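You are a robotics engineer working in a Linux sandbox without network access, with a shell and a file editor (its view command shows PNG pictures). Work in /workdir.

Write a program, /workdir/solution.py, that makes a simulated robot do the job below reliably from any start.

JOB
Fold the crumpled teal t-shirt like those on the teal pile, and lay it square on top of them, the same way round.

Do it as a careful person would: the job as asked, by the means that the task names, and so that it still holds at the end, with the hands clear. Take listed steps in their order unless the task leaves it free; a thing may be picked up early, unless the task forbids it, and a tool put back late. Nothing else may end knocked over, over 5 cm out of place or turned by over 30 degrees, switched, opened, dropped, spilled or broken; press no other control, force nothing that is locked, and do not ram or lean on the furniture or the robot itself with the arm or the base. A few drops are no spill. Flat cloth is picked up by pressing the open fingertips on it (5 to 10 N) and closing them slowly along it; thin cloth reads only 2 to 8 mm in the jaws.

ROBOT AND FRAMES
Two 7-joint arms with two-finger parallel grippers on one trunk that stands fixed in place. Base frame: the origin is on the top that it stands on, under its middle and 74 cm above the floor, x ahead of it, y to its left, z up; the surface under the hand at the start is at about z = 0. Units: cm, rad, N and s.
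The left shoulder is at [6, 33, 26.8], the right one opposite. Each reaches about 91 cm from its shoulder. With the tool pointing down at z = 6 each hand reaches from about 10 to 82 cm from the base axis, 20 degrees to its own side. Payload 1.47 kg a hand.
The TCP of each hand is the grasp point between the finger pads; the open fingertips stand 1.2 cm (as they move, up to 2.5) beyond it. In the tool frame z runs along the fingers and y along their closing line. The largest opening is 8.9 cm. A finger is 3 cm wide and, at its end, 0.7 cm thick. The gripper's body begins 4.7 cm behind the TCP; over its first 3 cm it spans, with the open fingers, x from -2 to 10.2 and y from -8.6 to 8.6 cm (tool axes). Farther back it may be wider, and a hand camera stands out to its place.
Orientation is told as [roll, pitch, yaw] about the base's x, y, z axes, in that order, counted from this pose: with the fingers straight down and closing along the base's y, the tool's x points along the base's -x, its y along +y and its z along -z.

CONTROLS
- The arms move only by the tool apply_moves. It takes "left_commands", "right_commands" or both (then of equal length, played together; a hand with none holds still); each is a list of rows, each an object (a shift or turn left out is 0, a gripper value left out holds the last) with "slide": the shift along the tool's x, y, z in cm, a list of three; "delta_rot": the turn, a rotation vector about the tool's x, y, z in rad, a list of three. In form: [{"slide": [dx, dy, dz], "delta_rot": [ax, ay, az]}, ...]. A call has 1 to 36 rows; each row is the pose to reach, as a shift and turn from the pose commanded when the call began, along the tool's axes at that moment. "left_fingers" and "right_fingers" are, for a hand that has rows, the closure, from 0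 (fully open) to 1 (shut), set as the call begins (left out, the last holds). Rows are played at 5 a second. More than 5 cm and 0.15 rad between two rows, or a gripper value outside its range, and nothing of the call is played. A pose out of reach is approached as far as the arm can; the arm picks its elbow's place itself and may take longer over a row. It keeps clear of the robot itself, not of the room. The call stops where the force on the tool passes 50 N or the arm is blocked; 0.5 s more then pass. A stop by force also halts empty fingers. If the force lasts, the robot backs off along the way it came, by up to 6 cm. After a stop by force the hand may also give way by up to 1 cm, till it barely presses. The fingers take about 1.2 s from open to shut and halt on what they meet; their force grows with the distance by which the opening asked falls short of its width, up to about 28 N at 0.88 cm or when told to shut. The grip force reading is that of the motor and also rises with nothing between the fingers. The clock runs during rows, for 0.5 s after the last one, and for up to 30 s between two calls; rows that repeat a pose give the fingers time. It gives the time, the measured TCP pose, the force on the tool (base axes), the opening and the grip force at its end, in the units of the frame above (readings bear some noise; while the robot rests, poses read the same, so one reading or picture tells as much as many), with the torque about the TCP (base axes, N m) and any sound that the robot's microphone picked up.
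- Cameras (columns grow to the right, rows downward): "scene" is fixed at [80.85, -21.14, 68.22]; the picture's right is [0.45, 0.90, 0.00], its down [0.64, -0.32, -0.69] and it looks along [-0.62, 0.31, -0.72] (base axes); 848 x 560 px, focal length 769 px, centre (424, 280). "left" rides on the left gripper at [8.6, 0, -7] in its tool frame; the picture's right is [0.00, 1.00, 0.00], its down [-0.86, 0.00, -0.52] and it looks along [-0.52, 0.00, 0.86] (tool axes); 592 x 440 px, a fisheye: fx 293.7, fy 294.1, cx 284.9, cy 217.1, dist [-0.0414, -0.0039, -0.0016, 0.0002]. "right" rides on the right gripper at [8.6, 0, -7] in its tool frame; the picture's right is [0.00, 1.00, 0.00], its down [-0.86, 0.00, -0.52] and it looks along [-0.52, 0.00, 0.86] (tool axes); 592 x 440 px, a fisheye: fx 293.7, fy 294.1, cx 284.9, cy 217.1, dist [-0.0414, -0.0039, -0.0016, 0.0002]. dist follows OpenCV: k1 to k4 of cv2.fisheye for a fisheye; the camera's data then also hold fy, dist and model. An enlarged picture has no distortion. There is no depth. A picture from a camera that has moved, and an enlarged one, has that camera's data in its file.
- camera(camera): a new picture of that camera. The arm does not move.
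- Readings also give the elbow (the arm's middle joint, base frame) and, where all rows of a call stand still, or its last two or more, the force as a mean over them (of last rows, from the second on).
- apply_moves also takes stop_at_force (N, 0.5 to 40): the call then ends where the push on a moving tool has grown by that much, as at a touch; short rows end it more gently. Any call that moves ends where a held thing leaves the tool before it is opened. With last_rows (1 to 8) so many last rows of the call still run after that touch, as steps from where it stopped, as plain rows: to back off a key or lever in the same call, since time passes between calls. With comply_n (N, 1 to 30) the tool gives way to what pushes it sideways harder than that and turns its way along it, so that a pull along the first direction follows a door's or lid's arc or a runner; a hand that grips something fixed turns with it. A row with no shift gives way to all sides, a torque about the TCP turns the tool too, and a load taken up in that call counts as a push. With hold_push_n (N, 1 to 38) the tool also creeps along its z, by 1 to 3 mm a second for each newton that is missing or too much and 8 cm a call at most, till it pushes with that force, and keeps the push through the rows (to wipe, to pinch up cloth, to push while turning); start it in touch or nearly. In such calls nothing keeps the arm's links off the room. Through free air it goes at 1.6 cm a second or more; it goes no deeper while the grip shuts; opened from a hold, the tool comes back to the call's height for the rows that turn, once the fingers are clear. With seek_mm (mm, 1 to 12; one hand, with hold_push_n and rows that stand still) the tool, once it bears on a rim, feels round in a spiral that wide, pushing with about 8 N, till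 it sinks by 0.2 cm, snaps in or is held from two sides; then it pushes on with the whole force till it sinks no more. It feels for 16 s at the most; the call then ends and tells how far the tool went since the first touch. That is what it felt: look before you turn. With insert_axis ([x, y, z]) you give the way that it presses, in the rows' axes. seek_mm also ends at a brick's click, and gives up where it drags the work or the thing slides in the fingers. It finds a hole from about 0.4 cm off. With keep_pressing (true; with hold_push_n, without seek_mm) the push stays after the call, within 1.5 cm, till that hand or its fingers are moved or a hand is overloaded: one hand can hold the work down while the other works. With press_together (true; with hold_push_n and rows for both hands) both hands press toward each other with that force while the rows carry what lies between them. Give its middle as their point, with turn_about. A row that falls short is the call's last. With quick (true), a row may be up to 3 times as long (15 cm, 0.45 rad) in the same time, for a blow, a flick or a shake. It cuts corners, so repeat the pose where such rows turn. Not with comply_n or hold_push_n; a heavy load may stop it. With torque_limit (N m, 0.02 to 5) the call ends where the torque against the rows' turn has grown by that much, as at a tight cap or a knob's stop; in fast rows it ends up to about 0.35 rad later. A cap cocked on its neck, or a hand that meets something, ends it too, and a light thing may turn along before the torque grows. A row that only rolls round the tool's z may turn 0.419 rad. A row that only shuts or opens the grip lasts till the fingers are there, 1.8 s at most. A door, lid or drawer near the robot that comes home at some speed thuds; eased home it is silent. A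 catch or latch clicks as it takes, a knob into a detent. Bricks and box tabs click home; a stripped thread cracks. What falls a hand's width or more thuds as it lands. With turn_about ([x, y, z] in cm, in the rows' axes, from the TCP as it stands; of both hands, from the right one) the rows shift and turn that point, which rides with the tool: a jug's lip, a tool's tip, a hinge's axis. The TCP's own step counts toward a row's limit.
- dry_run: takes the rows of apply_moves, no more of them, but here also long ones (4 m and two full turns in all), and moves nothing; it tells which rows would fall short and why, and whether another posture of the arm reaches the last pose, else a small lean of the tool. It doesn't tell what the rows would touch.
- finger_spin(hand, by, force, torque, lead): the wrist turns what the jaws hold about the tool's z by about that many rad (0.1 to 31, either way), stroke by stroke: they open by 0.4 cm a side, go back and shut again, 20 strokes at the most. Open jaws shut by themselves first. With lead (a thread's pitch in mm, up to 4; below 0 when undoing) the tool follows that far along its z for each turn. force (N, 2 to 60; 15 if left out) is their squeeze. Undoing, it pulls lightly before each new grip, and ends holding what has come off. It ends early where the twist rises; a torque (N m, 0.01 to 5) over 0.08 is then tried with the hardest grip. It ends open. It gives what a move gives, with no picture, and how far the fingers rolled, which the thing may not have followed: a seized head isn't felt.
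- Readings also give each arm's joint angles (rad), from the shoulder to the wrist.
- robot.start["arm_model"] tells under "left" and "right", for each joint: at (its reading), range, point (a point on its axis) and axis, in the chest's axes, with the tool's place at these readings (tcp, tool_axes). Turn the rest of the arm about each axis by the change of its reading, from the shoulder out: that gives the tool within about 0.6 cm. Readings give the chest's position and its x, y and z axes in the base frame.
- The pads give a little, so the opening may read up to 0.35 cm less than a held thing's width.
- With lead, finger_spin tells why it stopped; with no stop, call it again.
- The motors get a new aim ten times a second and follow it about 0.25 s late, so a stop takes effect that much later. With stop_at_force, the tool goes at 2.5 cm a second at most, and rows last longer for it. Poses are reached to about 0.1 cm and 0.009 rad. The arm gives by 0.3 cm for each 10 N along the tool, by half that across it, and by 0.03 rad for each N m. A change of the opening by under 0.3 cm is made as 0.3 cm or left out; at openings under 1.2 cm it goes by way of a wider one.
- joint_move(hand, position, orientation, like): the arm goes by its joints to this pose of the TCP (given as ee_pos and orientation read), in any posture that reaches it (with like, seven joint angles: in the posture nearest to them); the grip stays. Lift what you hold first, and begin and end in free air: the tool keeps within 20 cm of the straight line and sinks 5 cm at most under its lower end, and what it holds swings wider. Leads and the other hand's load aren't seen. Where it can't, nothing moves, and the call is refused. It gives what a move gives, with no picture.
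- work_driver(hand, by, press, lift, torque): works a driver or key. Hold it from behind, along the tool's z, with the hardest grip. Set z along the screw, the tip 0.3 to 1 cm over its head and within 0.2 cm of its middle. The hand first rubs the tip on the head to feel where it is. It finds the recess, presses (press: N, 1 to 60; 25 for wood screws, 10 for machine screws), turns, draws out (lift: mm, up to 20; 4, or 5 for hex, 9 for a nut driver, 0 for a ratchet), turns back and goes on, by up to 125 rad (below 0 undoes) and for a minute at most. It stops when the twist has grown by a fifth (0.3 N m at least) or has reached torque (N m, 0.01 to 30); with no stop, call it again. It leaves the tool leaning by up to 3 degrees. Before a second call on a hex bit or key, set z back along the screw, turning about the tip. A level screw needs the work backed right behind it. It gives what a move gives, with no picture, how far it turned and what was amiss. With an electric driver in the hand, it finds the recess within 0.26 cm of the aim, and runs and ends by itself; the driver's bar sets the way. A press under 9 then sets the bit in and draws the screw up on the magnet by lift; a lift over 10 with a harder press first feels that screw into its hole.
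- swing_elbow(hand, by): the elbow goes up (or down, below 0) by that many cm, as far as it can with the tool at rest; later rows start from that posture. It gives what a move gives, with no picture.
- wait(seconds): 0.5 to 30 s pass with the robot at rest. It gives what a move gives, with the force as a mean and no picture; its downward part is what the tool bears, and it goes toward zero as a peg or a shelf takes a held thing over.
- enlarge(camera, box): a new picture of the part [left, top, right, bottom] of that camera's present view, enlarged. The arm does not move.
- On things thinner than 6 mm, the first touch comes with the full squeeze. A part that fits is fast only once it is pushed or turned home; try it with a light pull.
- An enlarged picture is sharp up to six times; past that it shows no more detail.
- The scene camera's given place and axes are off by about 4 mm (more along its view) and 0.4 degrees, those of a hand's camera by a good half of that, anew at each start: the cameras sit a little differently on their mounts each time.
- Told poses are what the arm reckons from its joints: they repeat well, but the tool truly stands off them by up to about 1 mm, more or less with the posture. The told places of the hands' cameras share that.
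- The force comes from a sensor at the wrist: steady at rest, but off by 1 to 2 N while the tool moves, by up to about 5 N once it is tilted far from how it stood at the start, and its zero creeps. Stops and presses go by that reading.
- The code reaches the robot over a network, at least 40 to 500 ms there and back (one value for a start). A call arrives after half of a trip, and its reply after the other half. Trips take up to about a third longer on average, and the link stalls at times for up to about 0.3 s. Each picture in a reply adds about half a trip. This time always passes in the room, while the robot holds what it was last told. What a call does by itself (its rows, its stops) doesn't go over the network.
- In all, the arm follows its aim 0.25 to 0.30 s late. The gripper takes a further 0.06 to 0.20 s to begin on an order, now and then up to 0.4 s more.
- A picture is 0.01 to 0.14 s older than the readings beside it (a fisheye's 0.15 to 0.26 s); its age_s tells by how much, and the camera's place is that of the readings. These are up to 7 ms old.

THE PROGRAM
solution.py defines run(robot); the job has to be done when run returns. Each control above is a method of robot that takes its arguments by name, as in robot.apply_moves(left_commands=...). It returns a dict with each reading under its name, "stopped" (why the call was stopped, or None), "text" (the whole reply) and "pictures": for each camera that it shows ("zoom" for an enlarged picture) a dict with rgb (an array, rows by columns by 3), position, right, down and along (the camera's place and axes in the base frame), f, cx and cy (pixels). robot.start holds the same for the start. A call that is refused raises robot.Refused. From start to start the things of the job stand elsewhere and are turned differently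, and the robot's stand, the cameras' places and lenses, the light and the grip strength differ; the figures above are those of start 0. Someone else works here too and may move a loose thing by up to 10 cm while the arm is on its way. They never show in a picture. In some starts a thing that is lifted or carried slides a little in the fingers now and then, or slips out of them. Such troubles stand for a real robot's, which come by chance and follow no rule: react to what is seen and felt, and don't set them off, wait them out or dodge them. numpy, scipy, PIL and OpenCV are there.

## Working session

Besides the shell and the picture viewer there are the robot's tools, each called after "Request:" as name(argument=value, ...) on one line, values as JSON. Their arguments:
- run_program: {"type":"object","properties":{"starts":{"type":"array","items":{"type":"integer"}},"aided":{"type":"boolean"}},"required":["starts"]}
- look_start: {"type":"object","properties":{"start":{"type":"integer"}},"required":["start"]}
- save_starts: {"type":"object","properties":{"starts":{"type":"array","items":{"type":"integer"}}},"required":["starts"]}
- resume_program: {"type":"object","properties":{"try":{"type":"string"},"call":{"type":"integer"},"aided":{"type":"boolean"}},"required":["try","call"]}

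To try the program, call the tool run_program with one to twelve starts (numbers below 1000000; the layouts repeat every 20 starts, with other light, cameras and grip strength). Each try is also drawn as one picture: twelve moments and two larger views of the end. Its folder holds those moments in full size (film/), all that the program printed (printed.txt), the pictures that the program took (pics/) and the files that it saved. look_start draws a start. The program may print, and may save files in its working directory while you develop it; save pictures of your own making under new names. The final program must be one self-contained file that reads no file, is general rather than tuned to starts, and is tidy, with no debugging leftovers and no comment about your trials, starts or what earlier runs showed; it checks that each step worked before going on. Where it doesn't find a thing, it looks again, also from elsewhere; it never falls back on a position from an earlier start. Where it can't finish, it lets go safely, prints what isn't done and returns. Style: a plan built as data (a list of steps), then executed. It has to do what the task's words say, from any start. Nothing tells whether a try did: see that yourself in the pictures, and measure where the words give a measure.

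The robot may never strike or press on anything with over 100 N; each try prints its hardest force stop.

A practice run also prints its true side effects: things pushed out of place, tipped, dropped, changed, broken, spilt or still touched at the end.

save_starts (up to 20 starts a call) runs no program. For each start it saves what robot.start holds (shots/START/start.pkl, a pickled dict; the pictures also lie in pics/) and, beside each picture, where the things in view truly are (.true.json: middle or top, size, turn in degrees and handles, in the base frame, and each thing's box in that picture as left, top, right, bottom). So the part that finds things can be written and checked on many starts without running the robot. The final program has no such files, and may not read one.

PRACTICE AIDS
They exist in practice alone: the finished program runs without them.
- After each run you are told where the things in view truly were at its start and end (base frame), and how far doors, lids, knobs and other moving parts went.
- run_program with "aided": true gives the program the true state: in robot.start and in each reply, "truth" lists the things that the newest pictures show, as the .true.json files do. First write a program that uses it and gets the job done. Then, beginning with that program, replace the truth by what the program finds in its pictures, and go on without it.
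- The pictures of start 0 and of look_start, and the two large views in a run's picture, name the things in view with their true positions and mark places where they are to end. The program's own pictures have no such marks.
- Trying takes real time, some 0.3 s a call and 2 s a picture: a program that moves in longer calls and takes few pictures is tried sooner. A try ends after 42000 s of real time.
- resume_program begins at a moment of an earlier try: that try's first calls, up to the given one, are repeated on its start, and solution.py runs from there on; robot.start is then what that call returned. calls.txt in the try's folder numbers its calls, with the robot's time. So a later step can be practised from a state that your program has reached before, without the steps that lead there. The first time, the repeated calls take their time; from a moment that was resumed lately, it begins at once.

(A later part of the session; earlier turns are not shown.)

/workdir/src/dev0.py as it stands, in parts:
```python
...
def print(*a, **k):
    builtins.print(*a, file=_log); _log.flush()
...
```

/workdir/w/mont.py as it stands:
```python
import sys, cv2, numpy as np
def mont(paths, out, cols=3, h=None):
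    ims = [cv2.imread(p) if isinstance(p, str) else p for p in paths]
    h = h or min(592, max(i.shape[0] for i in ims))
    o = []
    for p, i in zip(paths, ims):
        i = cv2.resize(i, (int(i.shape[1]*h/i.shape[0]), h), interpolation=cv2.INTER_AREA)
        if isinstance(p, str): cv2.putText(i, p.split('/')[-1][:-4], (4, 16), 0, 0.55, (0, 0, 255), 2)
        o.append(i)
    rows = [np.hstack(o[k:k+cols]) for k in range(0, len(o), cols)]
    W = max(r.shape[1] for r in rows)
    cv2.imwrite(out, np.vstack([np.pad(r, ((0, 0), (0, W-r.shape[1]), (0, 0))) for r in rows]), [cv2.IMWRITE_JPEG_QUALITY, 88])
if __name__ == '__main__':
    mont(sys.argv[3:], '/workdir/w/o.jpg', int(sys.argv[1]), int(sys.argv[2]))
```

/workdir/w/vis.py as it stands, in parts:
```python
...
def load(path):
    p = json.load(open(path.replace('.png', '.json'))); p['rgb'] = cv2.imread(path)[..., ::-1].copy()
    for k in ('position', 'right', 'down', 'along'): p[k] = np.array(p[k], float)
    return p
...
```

Request:
run_program(starts=[20,21,22,23,24,25,26,27,28,29,31,32], aided=true)

```text
start 20: the program ran to its end; ended at 13 s after 20 calls; force stops 0; side effects: none; picture: runs/018_start20/film.png
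truly, at the start (base frame, cm): teal t-shirt middle [47.2, 4.0, 2.0], its own corners (two of the hem, then the upper outer ends) [[60.3, 6.1, 0.2], [56.1, 9.0, 0.2], [55.6, 5.8, 0.5], [50.9, 10.1, 6.8]], the middle of its top edge [44.0, -20.5, 0.8], 26% lying open
truly, at the end (base frame, cm): teal t-shirt middle [47.2, 4.0, 2.0], its own corners (two of the hem, then the upper outer ends) [[60.3, 6.1, 0.2], [56.1, 9.0, 0.2], [55.6, 5.8, 0.5], [50.9, 10.1, 6.8]], the middle of its top edge [44.0, -20.5, 0.8], 26% lying open; folded teal t-shirt middle [47.0, 45.0, 2.9], turned 91.0 degrees; folded teal t-shirt middle [46.4, 45.7, 0.9], turned 89.0 degrees

start 21: the program crashed; ended at 9 s after 6 calls; force stops 0; side effects: none; picture: runs/018_start21/film.png
truly, at the start (base frame, cm): teal t-shirt middle [46.5, -11.9, 2.0], its own corners (two of the hem, then the upper outer ends) [[59.4, -9.2, 0.2], [55.0, -6.5, 0.2], [54.7, -9.7, 0.5], [49.8, -5.7, 6.8]], the middle of its top edge [44.5, -36.6, 0.8], 26% lying open; folded teal t-shirt middle [42.0, 34.9, 2.9], turned 91.0 degrees; folded teal t-shirt middle [41.4, 35.7, 0.9], turned 89.0 degrees
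truly, at the end (base frame, cm): teal t-shirt middle [46.5, -11.9, 2.0], its own corners (two of the hem, then the upper outer ends) [[59.4, -9.2, 0.2], [55.0, -6.5, 0.2], [54.7, -9.7, 0.5], [49.8, -5.7, 6.8]], the middle of its top edge [44.5, -36.6, 0.8], 26% lying open; folded teal t-shirt middle [42.0, 34.9, 2.9], turned 91.0 degrees; folded teal t-shirt middle [41.4, 35.7, 0.9], turned 89.0 degrees
Traceback (most recent call last):
  File "solution.py", line 437, in run
    pics = arms.look({"left": np.array([45., 34]), "right": np.array([45., -14])}, base); save_pics("survey", pics)
  File "solution.py", line 236, in look
    self.hover(spots, frame)
    ~~~~~~~~~~^^^^^^^^^^^^^^
  File "solution.py", line 233, in hover
    self.move(ways, WIDEST, rest=1)
    ~~~~~~~~~^^^^^^^^^^^^^^^^^^^^^^
  File "solution.py", line 192, in move
    raise Trouble("a pose is out of reach")
<run_path>.Trouble: a pose is out of reach

start 22: the program ran to its end; ended at 18 s after 20 calls; force stops 0; side effects: none; picture: runs/018_start22/film.png
truly, at the start (base frame, cm): teal t-shirt middle [48.5, 1.2, 2.0], its own corners (two of the hem, then the upper outer ends) [[61.0, 5.4, 0.2], [56.3, 7.6, 0.2], [56.4, 4.4, 0.5], [51.0, 7.8, 6.8]], the middle of its top edge [49.3, -23.5, 0.8], 26% lying open; folded teal t-shirt middle [47.0, 45.0, 2.9], turned 91.0 degrees; folded teal t-shirt middle [46.4, 45.7, 0.9], turned 89.0 degrees
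truly, at the end (base frame, cm): teal t-shirt middle [48.5, 1.2, 2.0], its own corners (two of the hem, then the upper outer ends) [[61.0, 5.4, 0.2], [56.3, 7.6, 0.2], [56.4, 4.4, 0.5], [51.0, 7.8, 6.8]], the middle of its top edge [49.3, -23.5, 0.8], 26% lying open; folded teal t-shirt middle [47.0, 45.0, 2.9], turned 91.0 degrees; folded teal t-shirt middle [46.4, 45.7, 0.9], turned 89.0 degrees

start 23: the program ran to its end; ended at 15 s after 20 calls; force stops 0; side effects: none; picture: runs/018_start23/film.png
truly, at the start (base frame, cm): teal t-shirt middle [51.4, -4.4, 2.0], its own corners (two of the hem, then the upper outer ends) [[64.6, -3.5, 0.2], [60.6, -0.2, 0.2], [59.9, -3.4, 0.5], [55.6, 1.3, 6.8]], the middle of its top edge [46.0, -28.6, 0.8], 26% lying open; folded teal t-shirt middle [47.0, 45.0, 2.9], turned 91.0 degrees; folded teal t-shirt middle [46.4, 45.7, 0.9], turned 89.0 degrees
truly, at the end (base frame, cm): teal t-shirt middle [51.4, -4.4, 2.0], its own corners (two of the hem, then the upper outer ends) [[64.6, -3.5, 0.2], [60.6, -0.2, 0.2], [59.9, -3.4, 0.5], [55.6, 1.3, 6.8]], the middle of its top edge [46.0, -28.6, 0.8], 26% lying open; folded teal t-shirt middle [47.0, 45.0, 2.9], turned 91.0 degrees

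start 24: the program ran to its end; ended at 22 s after 20 calls; force stops 0; side effects: none; picture: runs/018_start24/film.png
truly, at the start (base frame, cm): teal t-shirt middle [47.1, 2.4, 2.0], its own corners (two of the hem, then the upper outer ends) [[60.2, 3.5, 0.2], [56.3, 6.8, 0.2], [55.5, 3.6, 0.5], [51.2, 8.2, 6.8]], the middle of its top edge [41.9, -21.8, 0.8], 26% lying open; folded teal t-shirt middle [47.0, 50.0, 2.9], turned 91.0 degrees; folded teal t-shirt middle [46.4, 50.7, 0.9], turned 89.0 degrees
truly, at the end (base frame, cm): teal t-shirt middle [47.1, 2.4, 2.0], its own corners (two of the hem, then the upper outer ends) [[60.2, 3.5, 0.2], [56.3, 6.8, 0.2], [55.5, 3.6, 0.5], [51.2, 8.2, 6.8]], the middle of its top edge [41.9, -21.8, 0.8], 26% lying open; folded teal t-shirt middle [47.0, 50.0, 2.9], turned 91.0 degrees; folded teal t-shirt middle [46.4, 50.7, 0.9], turned 89.0 degrees

start 25: the program ran to its end; ended at 23 s after 20 calls; force stops 0; side effects: none; picture: runs/018_start25/film.png
truly, at the start (base frame, cm): teal t-shirt middle [25.7, -3.0, 2.0], its own corners (two of the hem, then the upper outer ends) [[35.5, -11.9, 0.2], [35.2, -6.7, 0.2], [32.3, -8.4, 0.5], [32.8, -2.0, 6.8]], the middle of its top edge [4.5, -15.7, 0.8], 26% lying open; folded teal t-shirt middle [58.0, 33.9, 2.9], turned 46.0 degrees; folded teal t-shirt middle [58.0, 34.8, 0.9], turned 44.0 degrees
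truly, at the end (base frame, cm): teal t-shirt middle [25.7, -3.0, 2.0], its own corners (two of the hem, then the upper outer ends) [[35.5, -11.9, 0.2], [35.2, -6.7, 0.2], [32.3, -8.4, 0.5], [32.8, -2.0, 6.8]], the middle of its top edge [4.5, -15.7, 0.8], 26% lying open; folded teal t-shirt middle [58.0, 33.9, 2.9], turned 46.0 degrees

start 26: the program ran to its end; ended at 23 s after 20 calls; force stops 0; side effects: none; picture: runs/018_start26/film.png
truly, at the start (base frame, cm): teal t-shirt middle [49.4, -3.4, 2.0], its own corners (two of the hem, then the upper outer ends) [[62.5, -1.5, 0.2], [58.3, 1.5, 0.2], [57.7, -1.7, 0.5], [53.1, 2.7, 6.8]], the middle of its top edge [45.8, -27.9, 0.8], 26% lying open; folded teal t-shirt middle [47.0, 45.0, 2.9], turned 91.0 degrees
truly, at the end (base frame, cm): teal t-shirt middle [49.4, -3.4, 2.0], its own corners (two of the hem, then the upper outer ends) [[62.5, -1.5, 0.2], [58.3, 1.5, 0.2], [57.7, -1.7, 0.5], [53.1, 2.7, 6.8]], the middle of its top edge [45.8, -27.9, 0.8], 26% lying open; folded teal t-shirt middle [47.0, 45.0, 2.9], turned 91.0 degrees; folded teal t-shirt middle [46.4, 45.7, 0.9], turned 89.0 degrees

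start 27: the program ran to its end; ended at 15 s after 20 calls; force stops 0; side effects: none; picture: runs/018_start27/film.png
truly, at the start (base frame, cm): teal t-shirt middle [49.2, -9.0, 2.0], its own corners (two of the hem, then the upper outer ends) [[62.4, -8.9, 0.2], [58.7, -5.4, 0.2], [57.7, -8.5, 0.5], [53.7, -3.5, 6.8]], the middle of its top edge [42.3, -32.8, 0.8], 26% lying open; folded teal t-shirt middle [47.0, 35.0, 2.9], turned 91.0 degrees; folded teal t-shirt middle [46.4, 35.7, 0.9], turned 89.0 degrees
truly, at the end (base frame, cm): teal t-shirt middle [49.2, -9.0, 2.0], its own corners (two of the hem, then the upper outer ends) [[62.4, -8.9, 0.2], [58.7, -5.4, 0.2], [57.7, -8.5, 0.5], [53.7, -3.5, 6.8]], the middle of its top edge [42.3, -32.8, 0.8], 26% lying open; folded teal t-shirt middle [47.0, 35.0, 2.9], turned 91.0 degrees; folded teal t-shirt middle [46.4, 35.7, 0.9], turned 89.0 degrees

start 28: the program ran to its end; ended at 23 s after 20 calls; force stops 0; side effects: none; picture: runs/018_start28/film.png
truly, at the start (base frame, cm): teal t-shirt middle [43.0, 5.1, 2.0], its own corners (two of the hem, then the upper outer ends) [[55.2, 10.2, 0.2], [50.4, 12.0, 0.2], [50.7, 8.8, 0.5], [45.1, 11.9, 6.8]], the middle of its top edge [45.5, -19.5, 0.8], 26% lying open; folded teal t-shirt middle [42.0, 49.9, 2.9], turned 91.0 degrees; folded teal t-shirt middle [41.4, 50.7, 0.9], turned 89.0 degrees
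truly, at the end (base frame, cm): teal t-shirt middle [43.0, 5.1, 2.0], its own corners (two of the hem, then the upper outer ends) [[55.2, 10.2, 0.2], [50.4, 12.0, 0.2], [50.7, 8.8, 0.5], [45.1, 11.9, 6.8]], the middle of its top edge [45.5, -19.5, 0.8], 26% lying open; folded teal t-shirt middle [42.0, 49.9, 2.9], turned 91.0 degrees; folded teal t-shirt middle [41.4, 50.7, 0.9], turned 89.0 degrees

start 29: the program ran to its end; ended at 16 s after 20 calls; force stops 0; side effects: none; picture: runs/018_start29/film.png
truly, at the start (base frame, cm): teal t-shirt middle [47.6, -0.4, 2.0], its own corners (two of the hem, then the upper outer ends) [[60.8, -1.4, 0.2], [57.3, 2.5, 0.2], [56.1, -0.6, 0.5], [52.5, 4.7, 6.8]], the middle of its top edge [38.8, -23.5, 0.8], 26% lying open
truly, at the end (base frame, cm): teal t-shirt middle [47.6, -0.4, 2.0], its own corners (two of the hem, then the upper outer ends) [[60.8, -1.4, 0.2], [57.3, 2.5, 0.2], [56.1, -0.6, 0.5], [52.5, 4.7, 6.8]], the middle of its top edge [38.8, -23.5, 0.8], 26% lying open; folded teal t-shirt middle [47.0, 45.0, 2.9], turned 91.0 degrees; folded teal t-shirt middle [46.4, 45.7, 0.9], turned 89.0 degrees

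start 31: the program ran to its end; ended at 16 s after 20 calls; force stops 0; side effects: none; picture: runs/018_start31/film.png
truly, at the start (base frame, cm): teal t-shirt middle [44.0, 2.6, 2.0], its own corners (two of the hem, then the upper outer ends) [[57.2, 3.2, 0.2], [53.3, 6.6, 0.2], [52.5, 3.5, 0.5], [48.2, 8.3, 6.8]], the middle of its top edge [38.1, -21.4, 0.8], 26% lying open; folded teal t-shirt middle [42.0, 44.9, 2.9], turned 91.0 degrees; folded teal t-shirt middle [41.4, 45.7, 0.9], turned 89.0 degrees
truly, at the end (base frame, cm): teal t-shirt middle [44.0, 2.6, 2.0], its own corners (two of the hem, then the upper outer ends) [[57.2, 3.2, 0.2], [53.3, 6.6, 0.2], [52.5, 3.5, 0.5], [48.2, 8.3, 6.8]], the middle of its top edge [38.1, -21.4, 0.8], 26% lying open; folded teal t-shirt middle [42.0, 44.9, 2.9], turned 91.0 degrees; folded teal t-shirt middle [41.4, 45.7, 0.9], turned 89.0 degrees

start 32: the program ran to its end; ended at 17 s after 20 calls; force stops 0; side effects: none; picture: runs/018_start32/film.png
truly, at the start (base frame, cm): teal t-shirt middle [43.6, -1.8, 2.0], its own corners (two of the hem, then the upper outer ends) [[56.6, 0.2, 0.2], [52.4, 3.2, 0.2], [51.9, -0.1, 0.5], [47.2, 4.3, 6.8]], the middle of its top edge [40.2, -26.3, 0.8], 26% lying open; folded teal t-shirt middle [37.0, 44.9, 2.9], turned 91.0 degrees; folded teal t-shirt middle [36.4, 45.7, 0.9], turned 89.0 degrees
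truly, at the end (base frame, cm): teal t-shirt middle [43.6, -1.8, 2.0], its own corners (two of the hem, then the upper outer ends) [[56.6, 0.2, 0.2], [52.4, 3.2, 0.2], [51.9, -0.1, 0.5], [47.2, 4.3, 6.8]], the middle of its top edge [40.2, -26.3, 0.8], 26% lying open; folded teal t-shirt middle [37.0, 44.9, 2.9], turned 91.0 degrees; folded teal t-shirt middle [36.4, 45.7, 0.9], turned 89.0 degrees
```

```bash
cd /workdir; cut -c1-420 runs/018_start21/log.txt; grep -h "reach" runs/018*/log.txt | cut -c190-420 | head; python - <<'EOF'
import pickle
for s in range(20):
    d=pickle.load(open(f'shots/{s}/start.pkl','rb'))
    print(s, d['left_ee_pos'], d['left_orientation'], d['left_joint angles'], d['right_ee_pos'], d['right_orientation'], d['right_joint angles'])
EOF
```

```text
#1 t=3 apply 45.2,27.9,33.5 o-0.07,0.22,0.95 F0.1,-0.8,-0.2 w8.89 g0 j0.2,1.5,-2.2 | 45.5,-27.6,33.9 o0.07,0.21,-0.91 F-0.4,-0.2,0.0 w8.89 g0 j1.4,2.7,3.1 right hand out of reach, approached as far as the arm can: row 8 (row 8: the arm would meet the robot's body; short by 0.5 cm and 0.035 rad)
#2 t=4 apply 45.2,29.1,34.0 o-0.07,0.23,1.01 F-0.2,0.0,0.1 w8.89 g0 j0.2,1.5,-2.1 | 45.5,-27.6,33.9 o0.07,0.21,-0.91 F-0.1,-0.1,0.1 w8.89 g0 j1.4,2.7,3.1 right hand out of reach, approached as far as the arm can: row 1 (row 1: the arm would meet the robot's body; short by 1.1 cm and 0.087 rad)
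#3 t=5 apply 45.1,29.6,34.3 o-0.06,0.24,1.04 F0.0,-0.3,-0.2 w8.89 g0 j0.2,1.5,-2.1 | 45.5,-27.6,33.9 o0.07,0.21,-0.91 F-0.2,0.2,0.0 w8.89 g0 j1.4,2.7,3.1 right hand out of reach, approached as far as the arm can: row 1 (row 1: the arm would meet the robot's body; short by 1.1 cm and 0.087 rad)
#4 t=6 apply 45.1,30.0,34.3 o-0.07,0.25,1.06 F-0.5,-0.3,0.1 w8.89 g0 j0.2,1.5,-2.1 | 45.5,-27.6,33.9 o0.07,0.21,-0.91 F0.0,0.1,-0.1 w8.89 g0 j1.4,2.7,3.1 right hand out of reach, approached as far as the arm can: row 1 (row 1: the arm would meet the robot's body; short by 1.1 cm and 0.087 rad)
#5 t=7 apply 45.2,30.1,34.4 o-0.07,0.25,1.06 F-0.1,-0.4,-0.2 w8.89 g0 j0.2,1.5,-2.1 | 45.5,-27.6,33.9 o0.07,0.21,-0.91 F-0.2,0.0,0.1 w8.89 g0 j1.4,2.7,3.1 right hand out of reach, approached as far as the arm can: row 1 (row 1: the arm would meet the robot's body; short by 1.1 cm and 0.087 rad)
#6 t=8 apply 45.0,30.1,34.4 o-0.07,0.25,1.07 F-0.4,-0.1,-0.1 w8.89 g0 j0.2,1.5,-2.1 | 45.5,-27.6,33.9 o0.07,0.21,-0.91 F-0.2,0.0,0.0 w8.89 g0 j1.4,2.7,3.1 right hand out of reach, approached as far as the arm can: row 1 (row 1: the arm would meet the robot's body; short by 1.1 cm and 0.087 rad)
d as far as the arm can: row 8 (row 8: the arm would meet the robot's body; short by 0.5 cm and 0.035 rad)
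 as far as the arm can: row 1 (row 1: the arm would meet the robot's body; short by 1.1 cm and 0.087 rad)
 as far as the arm can: row 1 (row 1: the arm would meet the robot's body; short by 1.1 cm and 0.087 rad)
 as far as the arm can: row 1 (row 1: the arm would meet the robot's body; short by 1.1 cm and 0.087 rad)
d as far as the arm can: row 1 (row 1: the arm would meet the robot's body; short by 1.1 cm and 0.087 rad)
d as far as the arm can: row 1 (row 1: the arm would meet the robot's body; short by 1.1 cm and 0.087 rad)
0 [41.33, 20.95, 29.34] [-0.002, -0.003, 0.002] [0.663, -0.377, -0.284, 2.21, -0.108, 1.292, -2.714] [41.91, -19.54, 29.96] [0.0, 0.0, 0.0] [1.426, -0.543, -0.85, 2.143, -0.405, 1.395, -2.412]
1 [37.77, 10.28, 30.49] [0.0, 0.0, 0.0] [0.778, -0.302, -0.134, 2.126, -0.042, 1.316, -2.484] [37.73, -26.79, 31.43] [-0.002, 0.0, 0.0] [1.258, -0.806, -0.726, 2.253, -0.501, 1.553, -2.423]
2 [35.51, 16.53, 35.14] [0.0, 0.0, 0.002] [1.075, -0.529, -0.415, 2.129, -0.206, 1.504, -2.416] [36.72, -13.58, 31.9] [0.0, 0.0, 0.0] [1.091, -0.44, -0.424, 2.162, -0.18, 1.388, -2.405]
3 [43.27, 16.46, 30.06] [0.0, 0.0, 0.001] [0.693, -0.25, -0.244, 2.086, -0.063, 1.299, -2.669] [35.54, -16.39, 32.96] [-0.003, -0.006, 0.005] [1.045, -0.531, -0.401, 2.199, -0.206, 1.44, -2.424]
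4 [40.86, 21.69, 28.22] [0.0, 0.0, 0.0] [0.654, -0.396, -0.291, 2.257, -0.117, 1.267, -2.721] [37.4, -11.76, 31.55] [0.0, 0.0, -0.002] [0.85, -0.349, -0.215, 2.131, -0.075, 1.353, -2.477]
5 [42.49, 18.41, 26.77] [0.0, 0.0, 0.0] [1.276, -0.41, -0.773, 2.206, -0.298, 1.251, -2.499] [34.12, -19.19, 34.19] [-0.002, 0.0, 0.0] [1.059, -0.632, -0.422, 2.217, -0.246, 1.517, -2.416]
6 [34.78, 17.98, 33.07] [0.0, -0.002, 0.0] [1.08, -0.595, -0.438, 2.225, -0.243, 1.47, -2.407] [40.96, -21.58, 26.55] [0.0, 0.0, 0.0] [1.367, -0.611, -0.853, 2.274, -0.463, 1.326, -2.409]
7 [37.58, 11.07, 30.54] [0.0, 0.0, 0.002] [1.045, -0.347, -0.372, 2.142, -0.127, 1.326, -2.416] [40.44, -22.44, 30.42] [-0.002, -0.002, 0.002] [1.353, -0.646, -0.796, 2.194, -0.45, 1.447, -2.414]
8 [38.91, 25.07, 33.54] [0.0, 0.0, 0.002] [0.607, -0.499, -0.283, 2.182, -0.134, 1.443, -2.765] [42.87, -17.53, 27.31] [0.002, 0.0, 0.0] [1.435, -0.445, -0.885, 2.168, -0.354, 1.283, -2.436]
9 [41.95, 19.36, 26.07] [0.0, 0.001, 0.002] [0.665, -0.316, -0.271, 2.255, -0.087, 1.196, -2.7] [42.13, -19.18, 28.64] [0.0, 0.0, 0.0] [1.41, -0.517, -0.855, 2.169, -0.393, 1.346, -2.424]
10 [43.04, 17.15, 26.58] [0.002, 0.0, 0.0] [0.681, -0.253, -0.25, 2.187, -0.068, 1.203, -2.679] [44.11, -14.13, 25.65] [0.002, 0.0, 0.0] [1.211, -0.22, -0.696, 2.135, -0.15, 1.18, -2.557]
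11 [41.35, 20.7, 27.84] [0.0, 0.0, 0.0] [0.661, -0.365, -0.283, 2.244, -0.105, 1.251, -2.712] [36.97, -13.01, 34.98] [0.0, 0.0, 0.0] [1.045, -0.403, -0.374, 2.056, -0.143, 1.464, -2.426]
12 [41.0, 21.47, 31.54] [0.0, 0.0, 0.001] [0.653, -0.393, -0.276, 2.161, -0.106, 1.361, -2.721] [41.24, -21.03, 27.2] [0.0, 0.0, 0.001] [1.379, -0.59, -0.85, 2.246, -0.445, 1.335, -2.412]
13 [41.26, 20.94, 29.53] [0.0, 0.004, 0.004] [0.663, -0.374, -0.283, 2.203, -0.105, 1.304, -2.712] [44.02, -14.36, 28.04] [0.0, 0.0, 0.0] [1.456, -0.309, -0.888, 2.08, -0.25, 1.269, -2.475]
14 [44.05, 14.16, 27.19] [0.0, 0.0, 0.0] [0.7, -0.18, -0.223, 2.103, -0.042, 1.213, -2.646] [37.26, -12.2, 31.45] [0.0, 0.0, -0.002] [0.852, -0.363, -0.222, 2.143, -0.079, 1.353, -2.48]
15 [35.64, 16.27, 36.07] [0.0, 0.0, 0.0] [1.068, -0.511, -0.407, 2.093, -0.195, 1.525, -2.423] [43.6, -15.53, 28.06] [0.0, 0.0, 0.002] [1.452, -0.361, -0.887, 2.107, -0.29, 1.281, -2.459]
16 [35.76, 15.96, 33.6] [0.0, 0.0, 0.002] [1.077, -0.515, -0.421, 2.164, -0.204, 1.457, -2.412] [36.7, -13.78, 32.83] [0.0, -0.002, 0.002] [1.073, -0.442, -0.408, 2.142, -0.173, 1.412, -2.414]
17 [41.52, 20.48, 25.37] [-0.002, -0.002, 0.0] [1.269, -0.496, -0.796, 2.285, -0.367, 1.239, -2.478] [43.48, -15.81, 29.11] [0.0, 0.0, 0.0] [1.155, -0.286, -0.642, 2.091, -0.176, 1.286, -2.559]
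18 [33.12, 20.95, 36.11] [0.0, 0.0, 0.0] [1.04, -0.682, -0.405, 2.192, -0.251, 1.592, -2.428] [44.27, -13.5, 28.76] [-0.004, 0.0, 0.0] [1.037, -0.19, -0.52, 2.044, -0.101, 1.267, -2.587]
19 [35.1, 17.28, 33.91] [0.0, 0.0, 0.0] [1.079, -0.565, -0.428, 2.185, -0.225, 1.482, -2.41] [36.7, -13.46, 33.26] [0.0, 0.0, 0.002] [1.068, -0.429, -0.398, 2.121, -0.164, 1.422, -2.417]
```

```bash
cd /workdir; python w/mont.py 3 330 runs/018_start21/film/0[0-2]*.png; for s in 20 22 24 25 26 27 28; do echo $s; cut -c1-200 runs/018_start$s/log.txt | grep -v TRUTH | head -4; done
```

```text
20
#1 t=3 apply 45.0,39.7,38.1 o-0.00,0.35,1.57 F-0.1,-0.1,-0.1 w8.88 g0 j0.1,1.6,-1.8 | 45.0,-19.7,38.0 o0.00,0.35,-1.57 F0.3,-0.4,-0.2 w8.88 g0 j0.2,1.4,-1.3
#4 t=5 apply 43.0,50.5,37.9 o0.00,0.35,1.59 F-0.1,0.0,0.2 w8.88 g0 j0.1,1.7,-2.0 | 47.5,-13.7,38.0 o0.00,0.34,-1.55 F0.2,-0.3,-0.3 w8.88 g0 j0.3,1.4,-1.3
#7 t=6 apply 50.9,50.7,38.0 o0.00,0.35,1.59 F0.0,0.1,0.0 w8.88 g0 j0.6,1.9,-2.3 | 47.5,-13.7,38.0 o0.00,0.34,-1.55 F0.2,-0.7,-0.3 w8.88 g0 j0.3,1.4,-1.3
#9 t=9 apply 53.9,15.8,38.2 o-0.00,0.35,1.59 F0.2,-0.1,-0.1 w8.88 g0 j0.4,1.4,-1.4 | 48.0,-41.7,38.0 o-0.00,0.35,-1.55 F0.2,-0.3,0.4 w8.88 g0 j0.2,1.6,-1.9
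22
#1 t=4 apply 45.1,39.7,38.0 o0.00,0.35,1.57 F0.0,0.7,-0.1 w8.87 g0 j0.0,1.6,-1.7 | 44.9,-19.7,38.1 o-0.00,0.35,-1.58 F-0.1,-0.2,0.0 w8.87 g0 j0.0,1.4,-1.2
#4 t=6 apply 42.9,50.6,38.0 o-0.00,0.35,1.58 F0.1,0.4,-0.2 w8.87 g0 j-0.0,1.7,-1.9 | 48.8,-16.4,38.0 o0.00,0.35,-1.55 F-0.2,-0.2,0.3 w8.87 g0 j0.2,1.4,-1.3
#7 t=8 apply 50.9,50.7,38.0 o0.00,0.35,1.59 F0.1,0.1,-0.1 w8.87 g0 j-0.1,1.7,-1.8 | 48.8,-16.4,38.0 o0.00,0.35,-1.55 F-0.1,0.0,0.3 w8.87 g0 j0.2,1.4,-1.3
#9 t=11 apply 53.8,13.7,38.1 o0.00,0.35,1.59 F0.0,0.8,0.1 w8.87 g0 j0.5,1.4,-1.4 | 49.2,-44.5,37.9 o0.00,0.35,-1.55 F-0.2,0.1,0.2 w8.87 g0 j0.1,1.6,-1.8
24
#1 t=4 apply 45.1,39.7,38.0 o0.00,0.35,1.57 F-0.2,0.1,-0.2 w8.88 g0 j0.2,1.6,-1.8 | 45.0,-19.7,38.0 o0.00,0.35,-1.57 F-0.9,-0.3,-0.2 w8.88 g0 j0.2,1.4,-1.3
#4 t=6 apply 42.9,55.6,38.0 o-0.00,0.35,1.58 F0.1,0.1,-0.1 w8.88 g0 j0.3,1.8,-2.3 | 47.4,-15.2,38.0 o0.00,0.35,-1.56 F-0.8,-0.2,-0.4 w8.88 g0 j0.3,1.4,-1.3
#7 t=9 apply 50.9,55.8,38.0 o-0.00,0.35,1.59 F-0.1,0.1,-0.2 w8.88 g0 j0.5,1.9,-2.3 | 47.4,-15.2,38.0 o0.00,0.35,-1.56 F-0.7,-0.1,-0.4 w8.88 g0 j0.3,1.4,-1.3
#9 t=13 apply 54.2,13.9,37.9 o-0.00,0.35,1.59 F-0.2,0.1,-0.1 w8.88 g0 j0.4,1.4,-1.4 | 48.0,-43.3,38.1 o0.00,0.35,-1.56 F-1.0,0.3,-0.2 w8.88 g0 j0.3,1.7,-2.0
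25
#1 t=4 apply 45.0,39.7,38.1 o0.00,0.35,1.57 F-0.4,-0.3,0.2 w8.88 g0 j0.0,1.6,-1.7 | 45.0,-19.7,38.0 o0.00,0.35,-1.57 F0.3,0.2,-0.8 w8.88 g0 j0.1,1.4,-1.3
#4 t=7 apply 55.1,40.2,37.9 o0.00,0.35,0.80 F0.2,0.0,-0.1 w8.88 g0 j0.6,2.1,-2.8 | 13.4,-15.7,38.0 o0.00,0.35,-2.34 F0.3,0.2,-0.6 w8.88 g0 j0.3,1.6,-0.1
#7 t=10 apply 55.9,34.8,38.0 o0.00,0.35,0.80 F-0.2,-0.3,0.1 w8.88 g0 j0.6,2.1,-2.7 | 13.4,-15.7,38.0 o-0.00,0.35,-2.34 F0.1,0.0,-0.5 w8.88 g0 j0.3,1.6,-0.1
#9 t=14 apply 39.0,-0.0,38.2 o0.00,0.35,0.81 F0.1,-0.2,0.4 w8.88 g0 j0.3,1.6,-1.7 | -6.0,-35.9,38.0 o0.01,0.35,-2.34 F0.1,0.0,-0.3 w8.88 g0 j0.2,2.5,0.1
26
#1 t=4 apply 45.0,39.7,38.0 o0.01,0.35,1.57 F0.1,0.0,0.2 w8.87 g0 j0.2,1.6,-1.8 | 45.0,-19.7,38.0 o0.00,0.35,-1.57 F-0.2,-0.9,-0.2 w8.87 g0 j0.0,1.4,-1.2
#4 t=6 apply 42.9,50.5,38.1 o-0.01,0.35,1.59 F0.3,0.0,0.2 w8.87 g0 j0.2,1.7,-2.1 | 49.7,-21.1,38.1 o0.00,0.35,-1.55 F-0.1,-0.9,0.3 w8.87 g0 j0.2,1.4,-1.4
#7 t=9 apply 50.9,50.7,37.9 o-0.01,0.35,1.59 F0.3,0.1,0.1 w8.87 g0 j0.5,1.8,-2.2 | 49.7,-21.1,38.1 o0.00,0.35,-1.55 F0.0,-0.9,0.5 w8.87 g0 j0.2,1.4,-1.4
#9 t=13 apply 55.9,8.4,38.1 o0.00,0.35,1.59 F0.1,0.2,-0.1 w8.87 g0 j0.5,1.5,-1.4 | 50.2,-49.1,37.9 o0.00,0.35,-1.55 F0.1,-0.9,0.0 w8.87 g0 j-0.0,1.7,-1.8
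27
#1 t=3 apply 45.0,39.7,38.0 o0.00,0.35,1.57 F0.2,0.1,-0.2 w8.88 g0 j0.2,1.6,-1.8 | 45.0,-19.8,38.0 o-0.00,0.35,-1.57 F0.0,-0.6,-0.8 w8.88 g0 j0.2,1.4,-1.3
#4 t=5 apply 42.9,40.6,38.0 o-0.00,0.35,1.59 F0.1,0.1,-0.2 w8.88 g0 j0.2,1.6,-1.8 | 49.5,-26.7,38.0 o0.00,0.35,-1.56 F-0.1,-0.4,-0.6 w8.88 g0 j0.2,1.5,-1.6
#7 t=7 apply 50.9,40.7,37.9 o0.00,0.35,1.59 F0.0,0.1,-0.2 w8.88 g0 j0.3,1.6,-1.9 | 49.4,-26.6,38.0 o0.00,0.35,-1.56 F0.0,-0.4,-0.5 w8.88 g0 j0.2,1.5,-1.6
#9 t=10 apply 56.6,2.2,38.0 o0.00,0.35,1.59 F0.1,-0.1,0.0 w8.88 g0 j0.4,1.4,-1.2 | 50.0,-54.6,38.0 o-0.00,0.35,-1.55 F0.0,-0.4,-0.3 w8.88 g0 j0.6,1.9,-2.4
28
#1 t=4 apply 45.0,39.7,38.0 o0.00,0.35,1.57 F0.3,-0.1,-0.1 w8.89 g0 j0.2,1.6,-1.8 | 45.0,-19.7,38.0 o-0.00,0.35,-1.57 F-0.8,0.8,0.2 w8.89 g0 j0.2,1.4,-1.4
#4 t=7 apply 37.9,55.5,38.0 o-0.00,0.34,1.58 F0.4,-0.5,0.1 w8.89 g0 j0.2,1.7,-2.2 | 43.3,-12.5,38.0 o0.00,0.34,-1.56 F-0.6,0.2,0.1 w8.89 g0 j0.3,1.3,-1.2
#7 t=9 apply 46.0,55.6,38.0 o0.00,0.35,1.59 F0.3,0.0,0.0 w8.89 g0 j0.4,1.8,-2.3 | 43.3,-12.5,38.0 o0.00,0.34,-1.56 F-0.5,0.3,0.1 w8.89 g0 j0.3,1.3,-1.2
#9 t=14 apply 48.0,17.7,38.1 o0.00,0.35,1.59 F0.5,-0.4,-0.3 w8.89 g0 j0.3,1.4,-1.4 | 44.0,-40.5,38.0 o0.00,0.35,-1.54 F-0.7,0.3,0.0 w8.89 g0 j0.2,1.6,-1.8
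```

View /workdir/w/o.jpg

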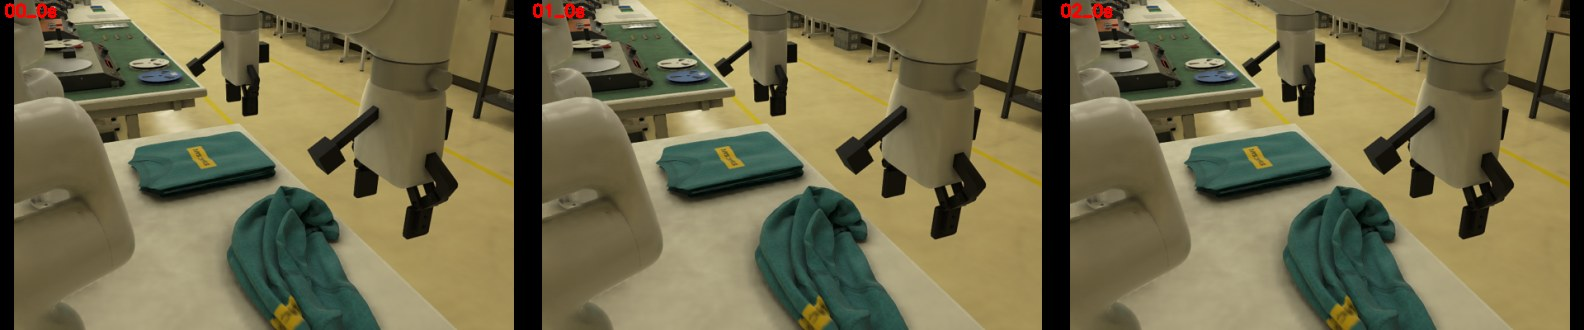

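```bash
cd /workdir; ls; ls src w runs; wc -l src/*; cat src/a_head.py src/b_poses.py
```

```text
pics
runs
shots
solution.py
src
start0
w
runs:
002_start1
003_start0
004_start0
005_start10
005_start2
005_start7
006_start2
007_start10
008_start10
008_start110
008_start130
008_start30
008_start50
008_start70
008_start90
009_start10
010_start10
010_start12
010_start17
010_start5
011_start10
011_start110
011_start30
011_start50
011_start70
011_start90
012_start30
013_start30
014_start30
015_start30
016_start30
017_start30
018_start20
018_start21
018_start22
018_start23
018_start24
018_start25
018_start26
018_start27
018_start28
018_start29
018_start31
018_start32

src:
a_head.py
b_poses.py
c_arms.py
d_see.py
dev0.py

w:
e.py
lib0.py
m_left.jpg
m_right.jpg
m_scene.jpg
mont.py
o.jpg
o1.jpg
o2.jpg
ov.py
pv.py
see.py
t1.py
tv.py
vis.py
   17 src/a_head.py
  119 src/b_poses.py
  159 src/c_arms.py
  114 src/d_see.py
   25 src/dev0.py
  434 total
"""Fold the crumpled teal t-shirt and lay it square on the teal pile.

The shirt is hung up by a cuff and the hem corner below it, and laid face down beside the pile.
Both sides are folded in and the hem is folded up. The packet is then lifted by its fold, which
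turns it face up as it is laid on the pile. Lengths are in cm, in the base frame.
"""
from dataclasses import dataclass

import cv2
import numpy as np
from scipy.spatial.transform import Rotation


class Trouble(Exception):
    """A step did not work."""


# ------------------------------------------------------------------ poses
HANDS = ("left", "right")
SIDE = {"left": 1, "right": -1}
SHOULDER = {hand: np.array([6.0, 33.0 * side, 26.8]) for hand, side in SIDE.items()}
EASY_POSTURE = {"left": [0.5, -0.4, -0.1, 2.1, 0.2, 1.3, -1.2], "right": [0.2, -0.4, -0.2, 2.1, 0.0, 1.5, -1.5]}
DOWN = np.diag([-1.0, 1.0, -1.0])              # the tool's axes at zero roll, pitch and yaw
UP = np.array([0.0, 0.0, 1.0])
CAMERA = np.array([8.6, 0.0, -7.0])            # in the tool frame
WIDEST = 8.9
TIPS = 2.5                                     # shut fingertips beyond the TCP
ARM = 62.5                                     # from shoulder to wrist, nearly straight
HAND_BALLS = np.array([[0, 0, 0, 3], [0, 3, -8, 4.5], [0, -3, -8, 4.5], [*CAMERA, 2.3], [0, 0, -17, 5.5]])


def unit(v):
    return np.asarray(v, float) / np.linalg.norm(v)


def left_of(v):
    return np.array([-v[1], v[0]])


def heading(v):
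    return np.arctan2(v[1], v[0])


def xyz(xy, z):
    return np.array([xy[0], xy[1], z], float)


def turn(rotvec):
    return Rotation.from_rotvec(rotvec).as_matrix()


def upright(yaw):
    return turn(UP * yaw) @ DOWN


def closing_along(hand, line):
    """Upright axes whose fingers close along a level line, in the range that the wrist likes."""
    yaw = (heading(line) - np.pi / 2) * SIDE[hand] % np.pi
    return upright(yaw * SIDE[hand])


def lean(axes, toward, angle):
    """Tip the fingers toward a level direction."""
    return turn(np.cross(unit(xyz(toward, 0)), UP) * angle) @ axes


def strain(hand, tcp, axes):
    """How far from the shoulder the wrist has to be for this pose."""
    way = tcp - 24.7 * axes[:, 2] - SHOULDER[hand]
    along = way @ axes[:, 2]
    return np.hypot(along, np.linalg.norm(way - along * axes[:, 2]) - 7.6)


def tips_at(hand, point, axes, toward=None):
    """The pose with the shut fingertips at a point, leaning outward as far as reach demands."""
    toward = point - SHOULDER[hand] if toward is None else toward
    for angle in np.arange(0, 1.1, 0.02):
        leaning = lean(axes, toward, angle)
        tcp = point - TIPS * leaning[:, 2]
        if strain(hand, tcp, leaning) <= ARM:
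            break
    return tcp, leaning


def pinch_pose(hand, xy, axes, opening, floor):
    """The pose with the open fingertips astride a place and the lowest of them at a height."""
    sideways = left_of(axes[:2, 1])
    sideways = sideways * np.sign(sideways @ (xy - SHOULDER[hand][:2]))
    _, axes = tips_at(hand, xyz(xy, floor + 0.5), axes, sideways)
    beyond = np.interp(opening, [2.7, 4.0, 5.3, 7.1, WIDEST], [TIPS, 2.4, 2.25, 1.85, 1.2])
    drop = abs(axes[2, 1]) * (opening / 2 + 0.5) + abs(axes[2, 0]) * 1.2
    return xyz(xy, floor + drop) - beyond * axes[:, 2], axes


def rows_through(starts, ways, step):
    """Cut each hand's way into equally many rows that are short enough to be played."""
    rows = {hand: [starts[hand]] for hand in ways}
    for goals in zip(*ways.values()):
        legs = {}
        for hand, (tcp, axes) in zip(ways, goals):
            here, now = rows[hand][-1]
            legs[hand] = here, now, tcp - here, Rotation.from_matrix(axes @ now.T).as_rotvec()
        count = max(max(np.linalg.norm(shift) / step, np.linalg.norm(spin) / 0.13) for _, _, shift, spin in legs.values())
        for part in np.linspace(0, 1, int(count) + 2)[1:]:
            for hand, (here, now, shift, spin) in legs.items():
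                rows[hand].append((here + shift * part, turn(spin * part) @ now))
    return {hand: way[1:] for hand, way in rows.items()}


def hand_gap(one, other):
    """The free space between two hands in these poses."""
    a, b = (tcp + HAND_BALLS[:, :3] @ axes.T for tcp, axes in (one, other))
    return (np.linalg.norm(a[:, None] - b, axis=2) - HAND_BALLS[:, 3] - HAND_BALLS[:, 3:]).min()


@dataclass
class Frame:
    """Level axes on the table: u across the shirt, v along it toward its collar."""
    origin: np.ndarray
    u: np.ndarray

    @property
    def v(self):
        return left_of(self.u)

    def place(self, a, b):
        return self.origin + a * self.u + b * self.v

    def local(self, xy):
        return (xy - self.origin) @ np.column_stack([self.u, self.v])

    def axes(self, hand):
        """Upright, closing along u, with the camera on the side of the other hand."""
        return upright(heading(self.u) + SIDE[hand] * np.pi / 2)
```

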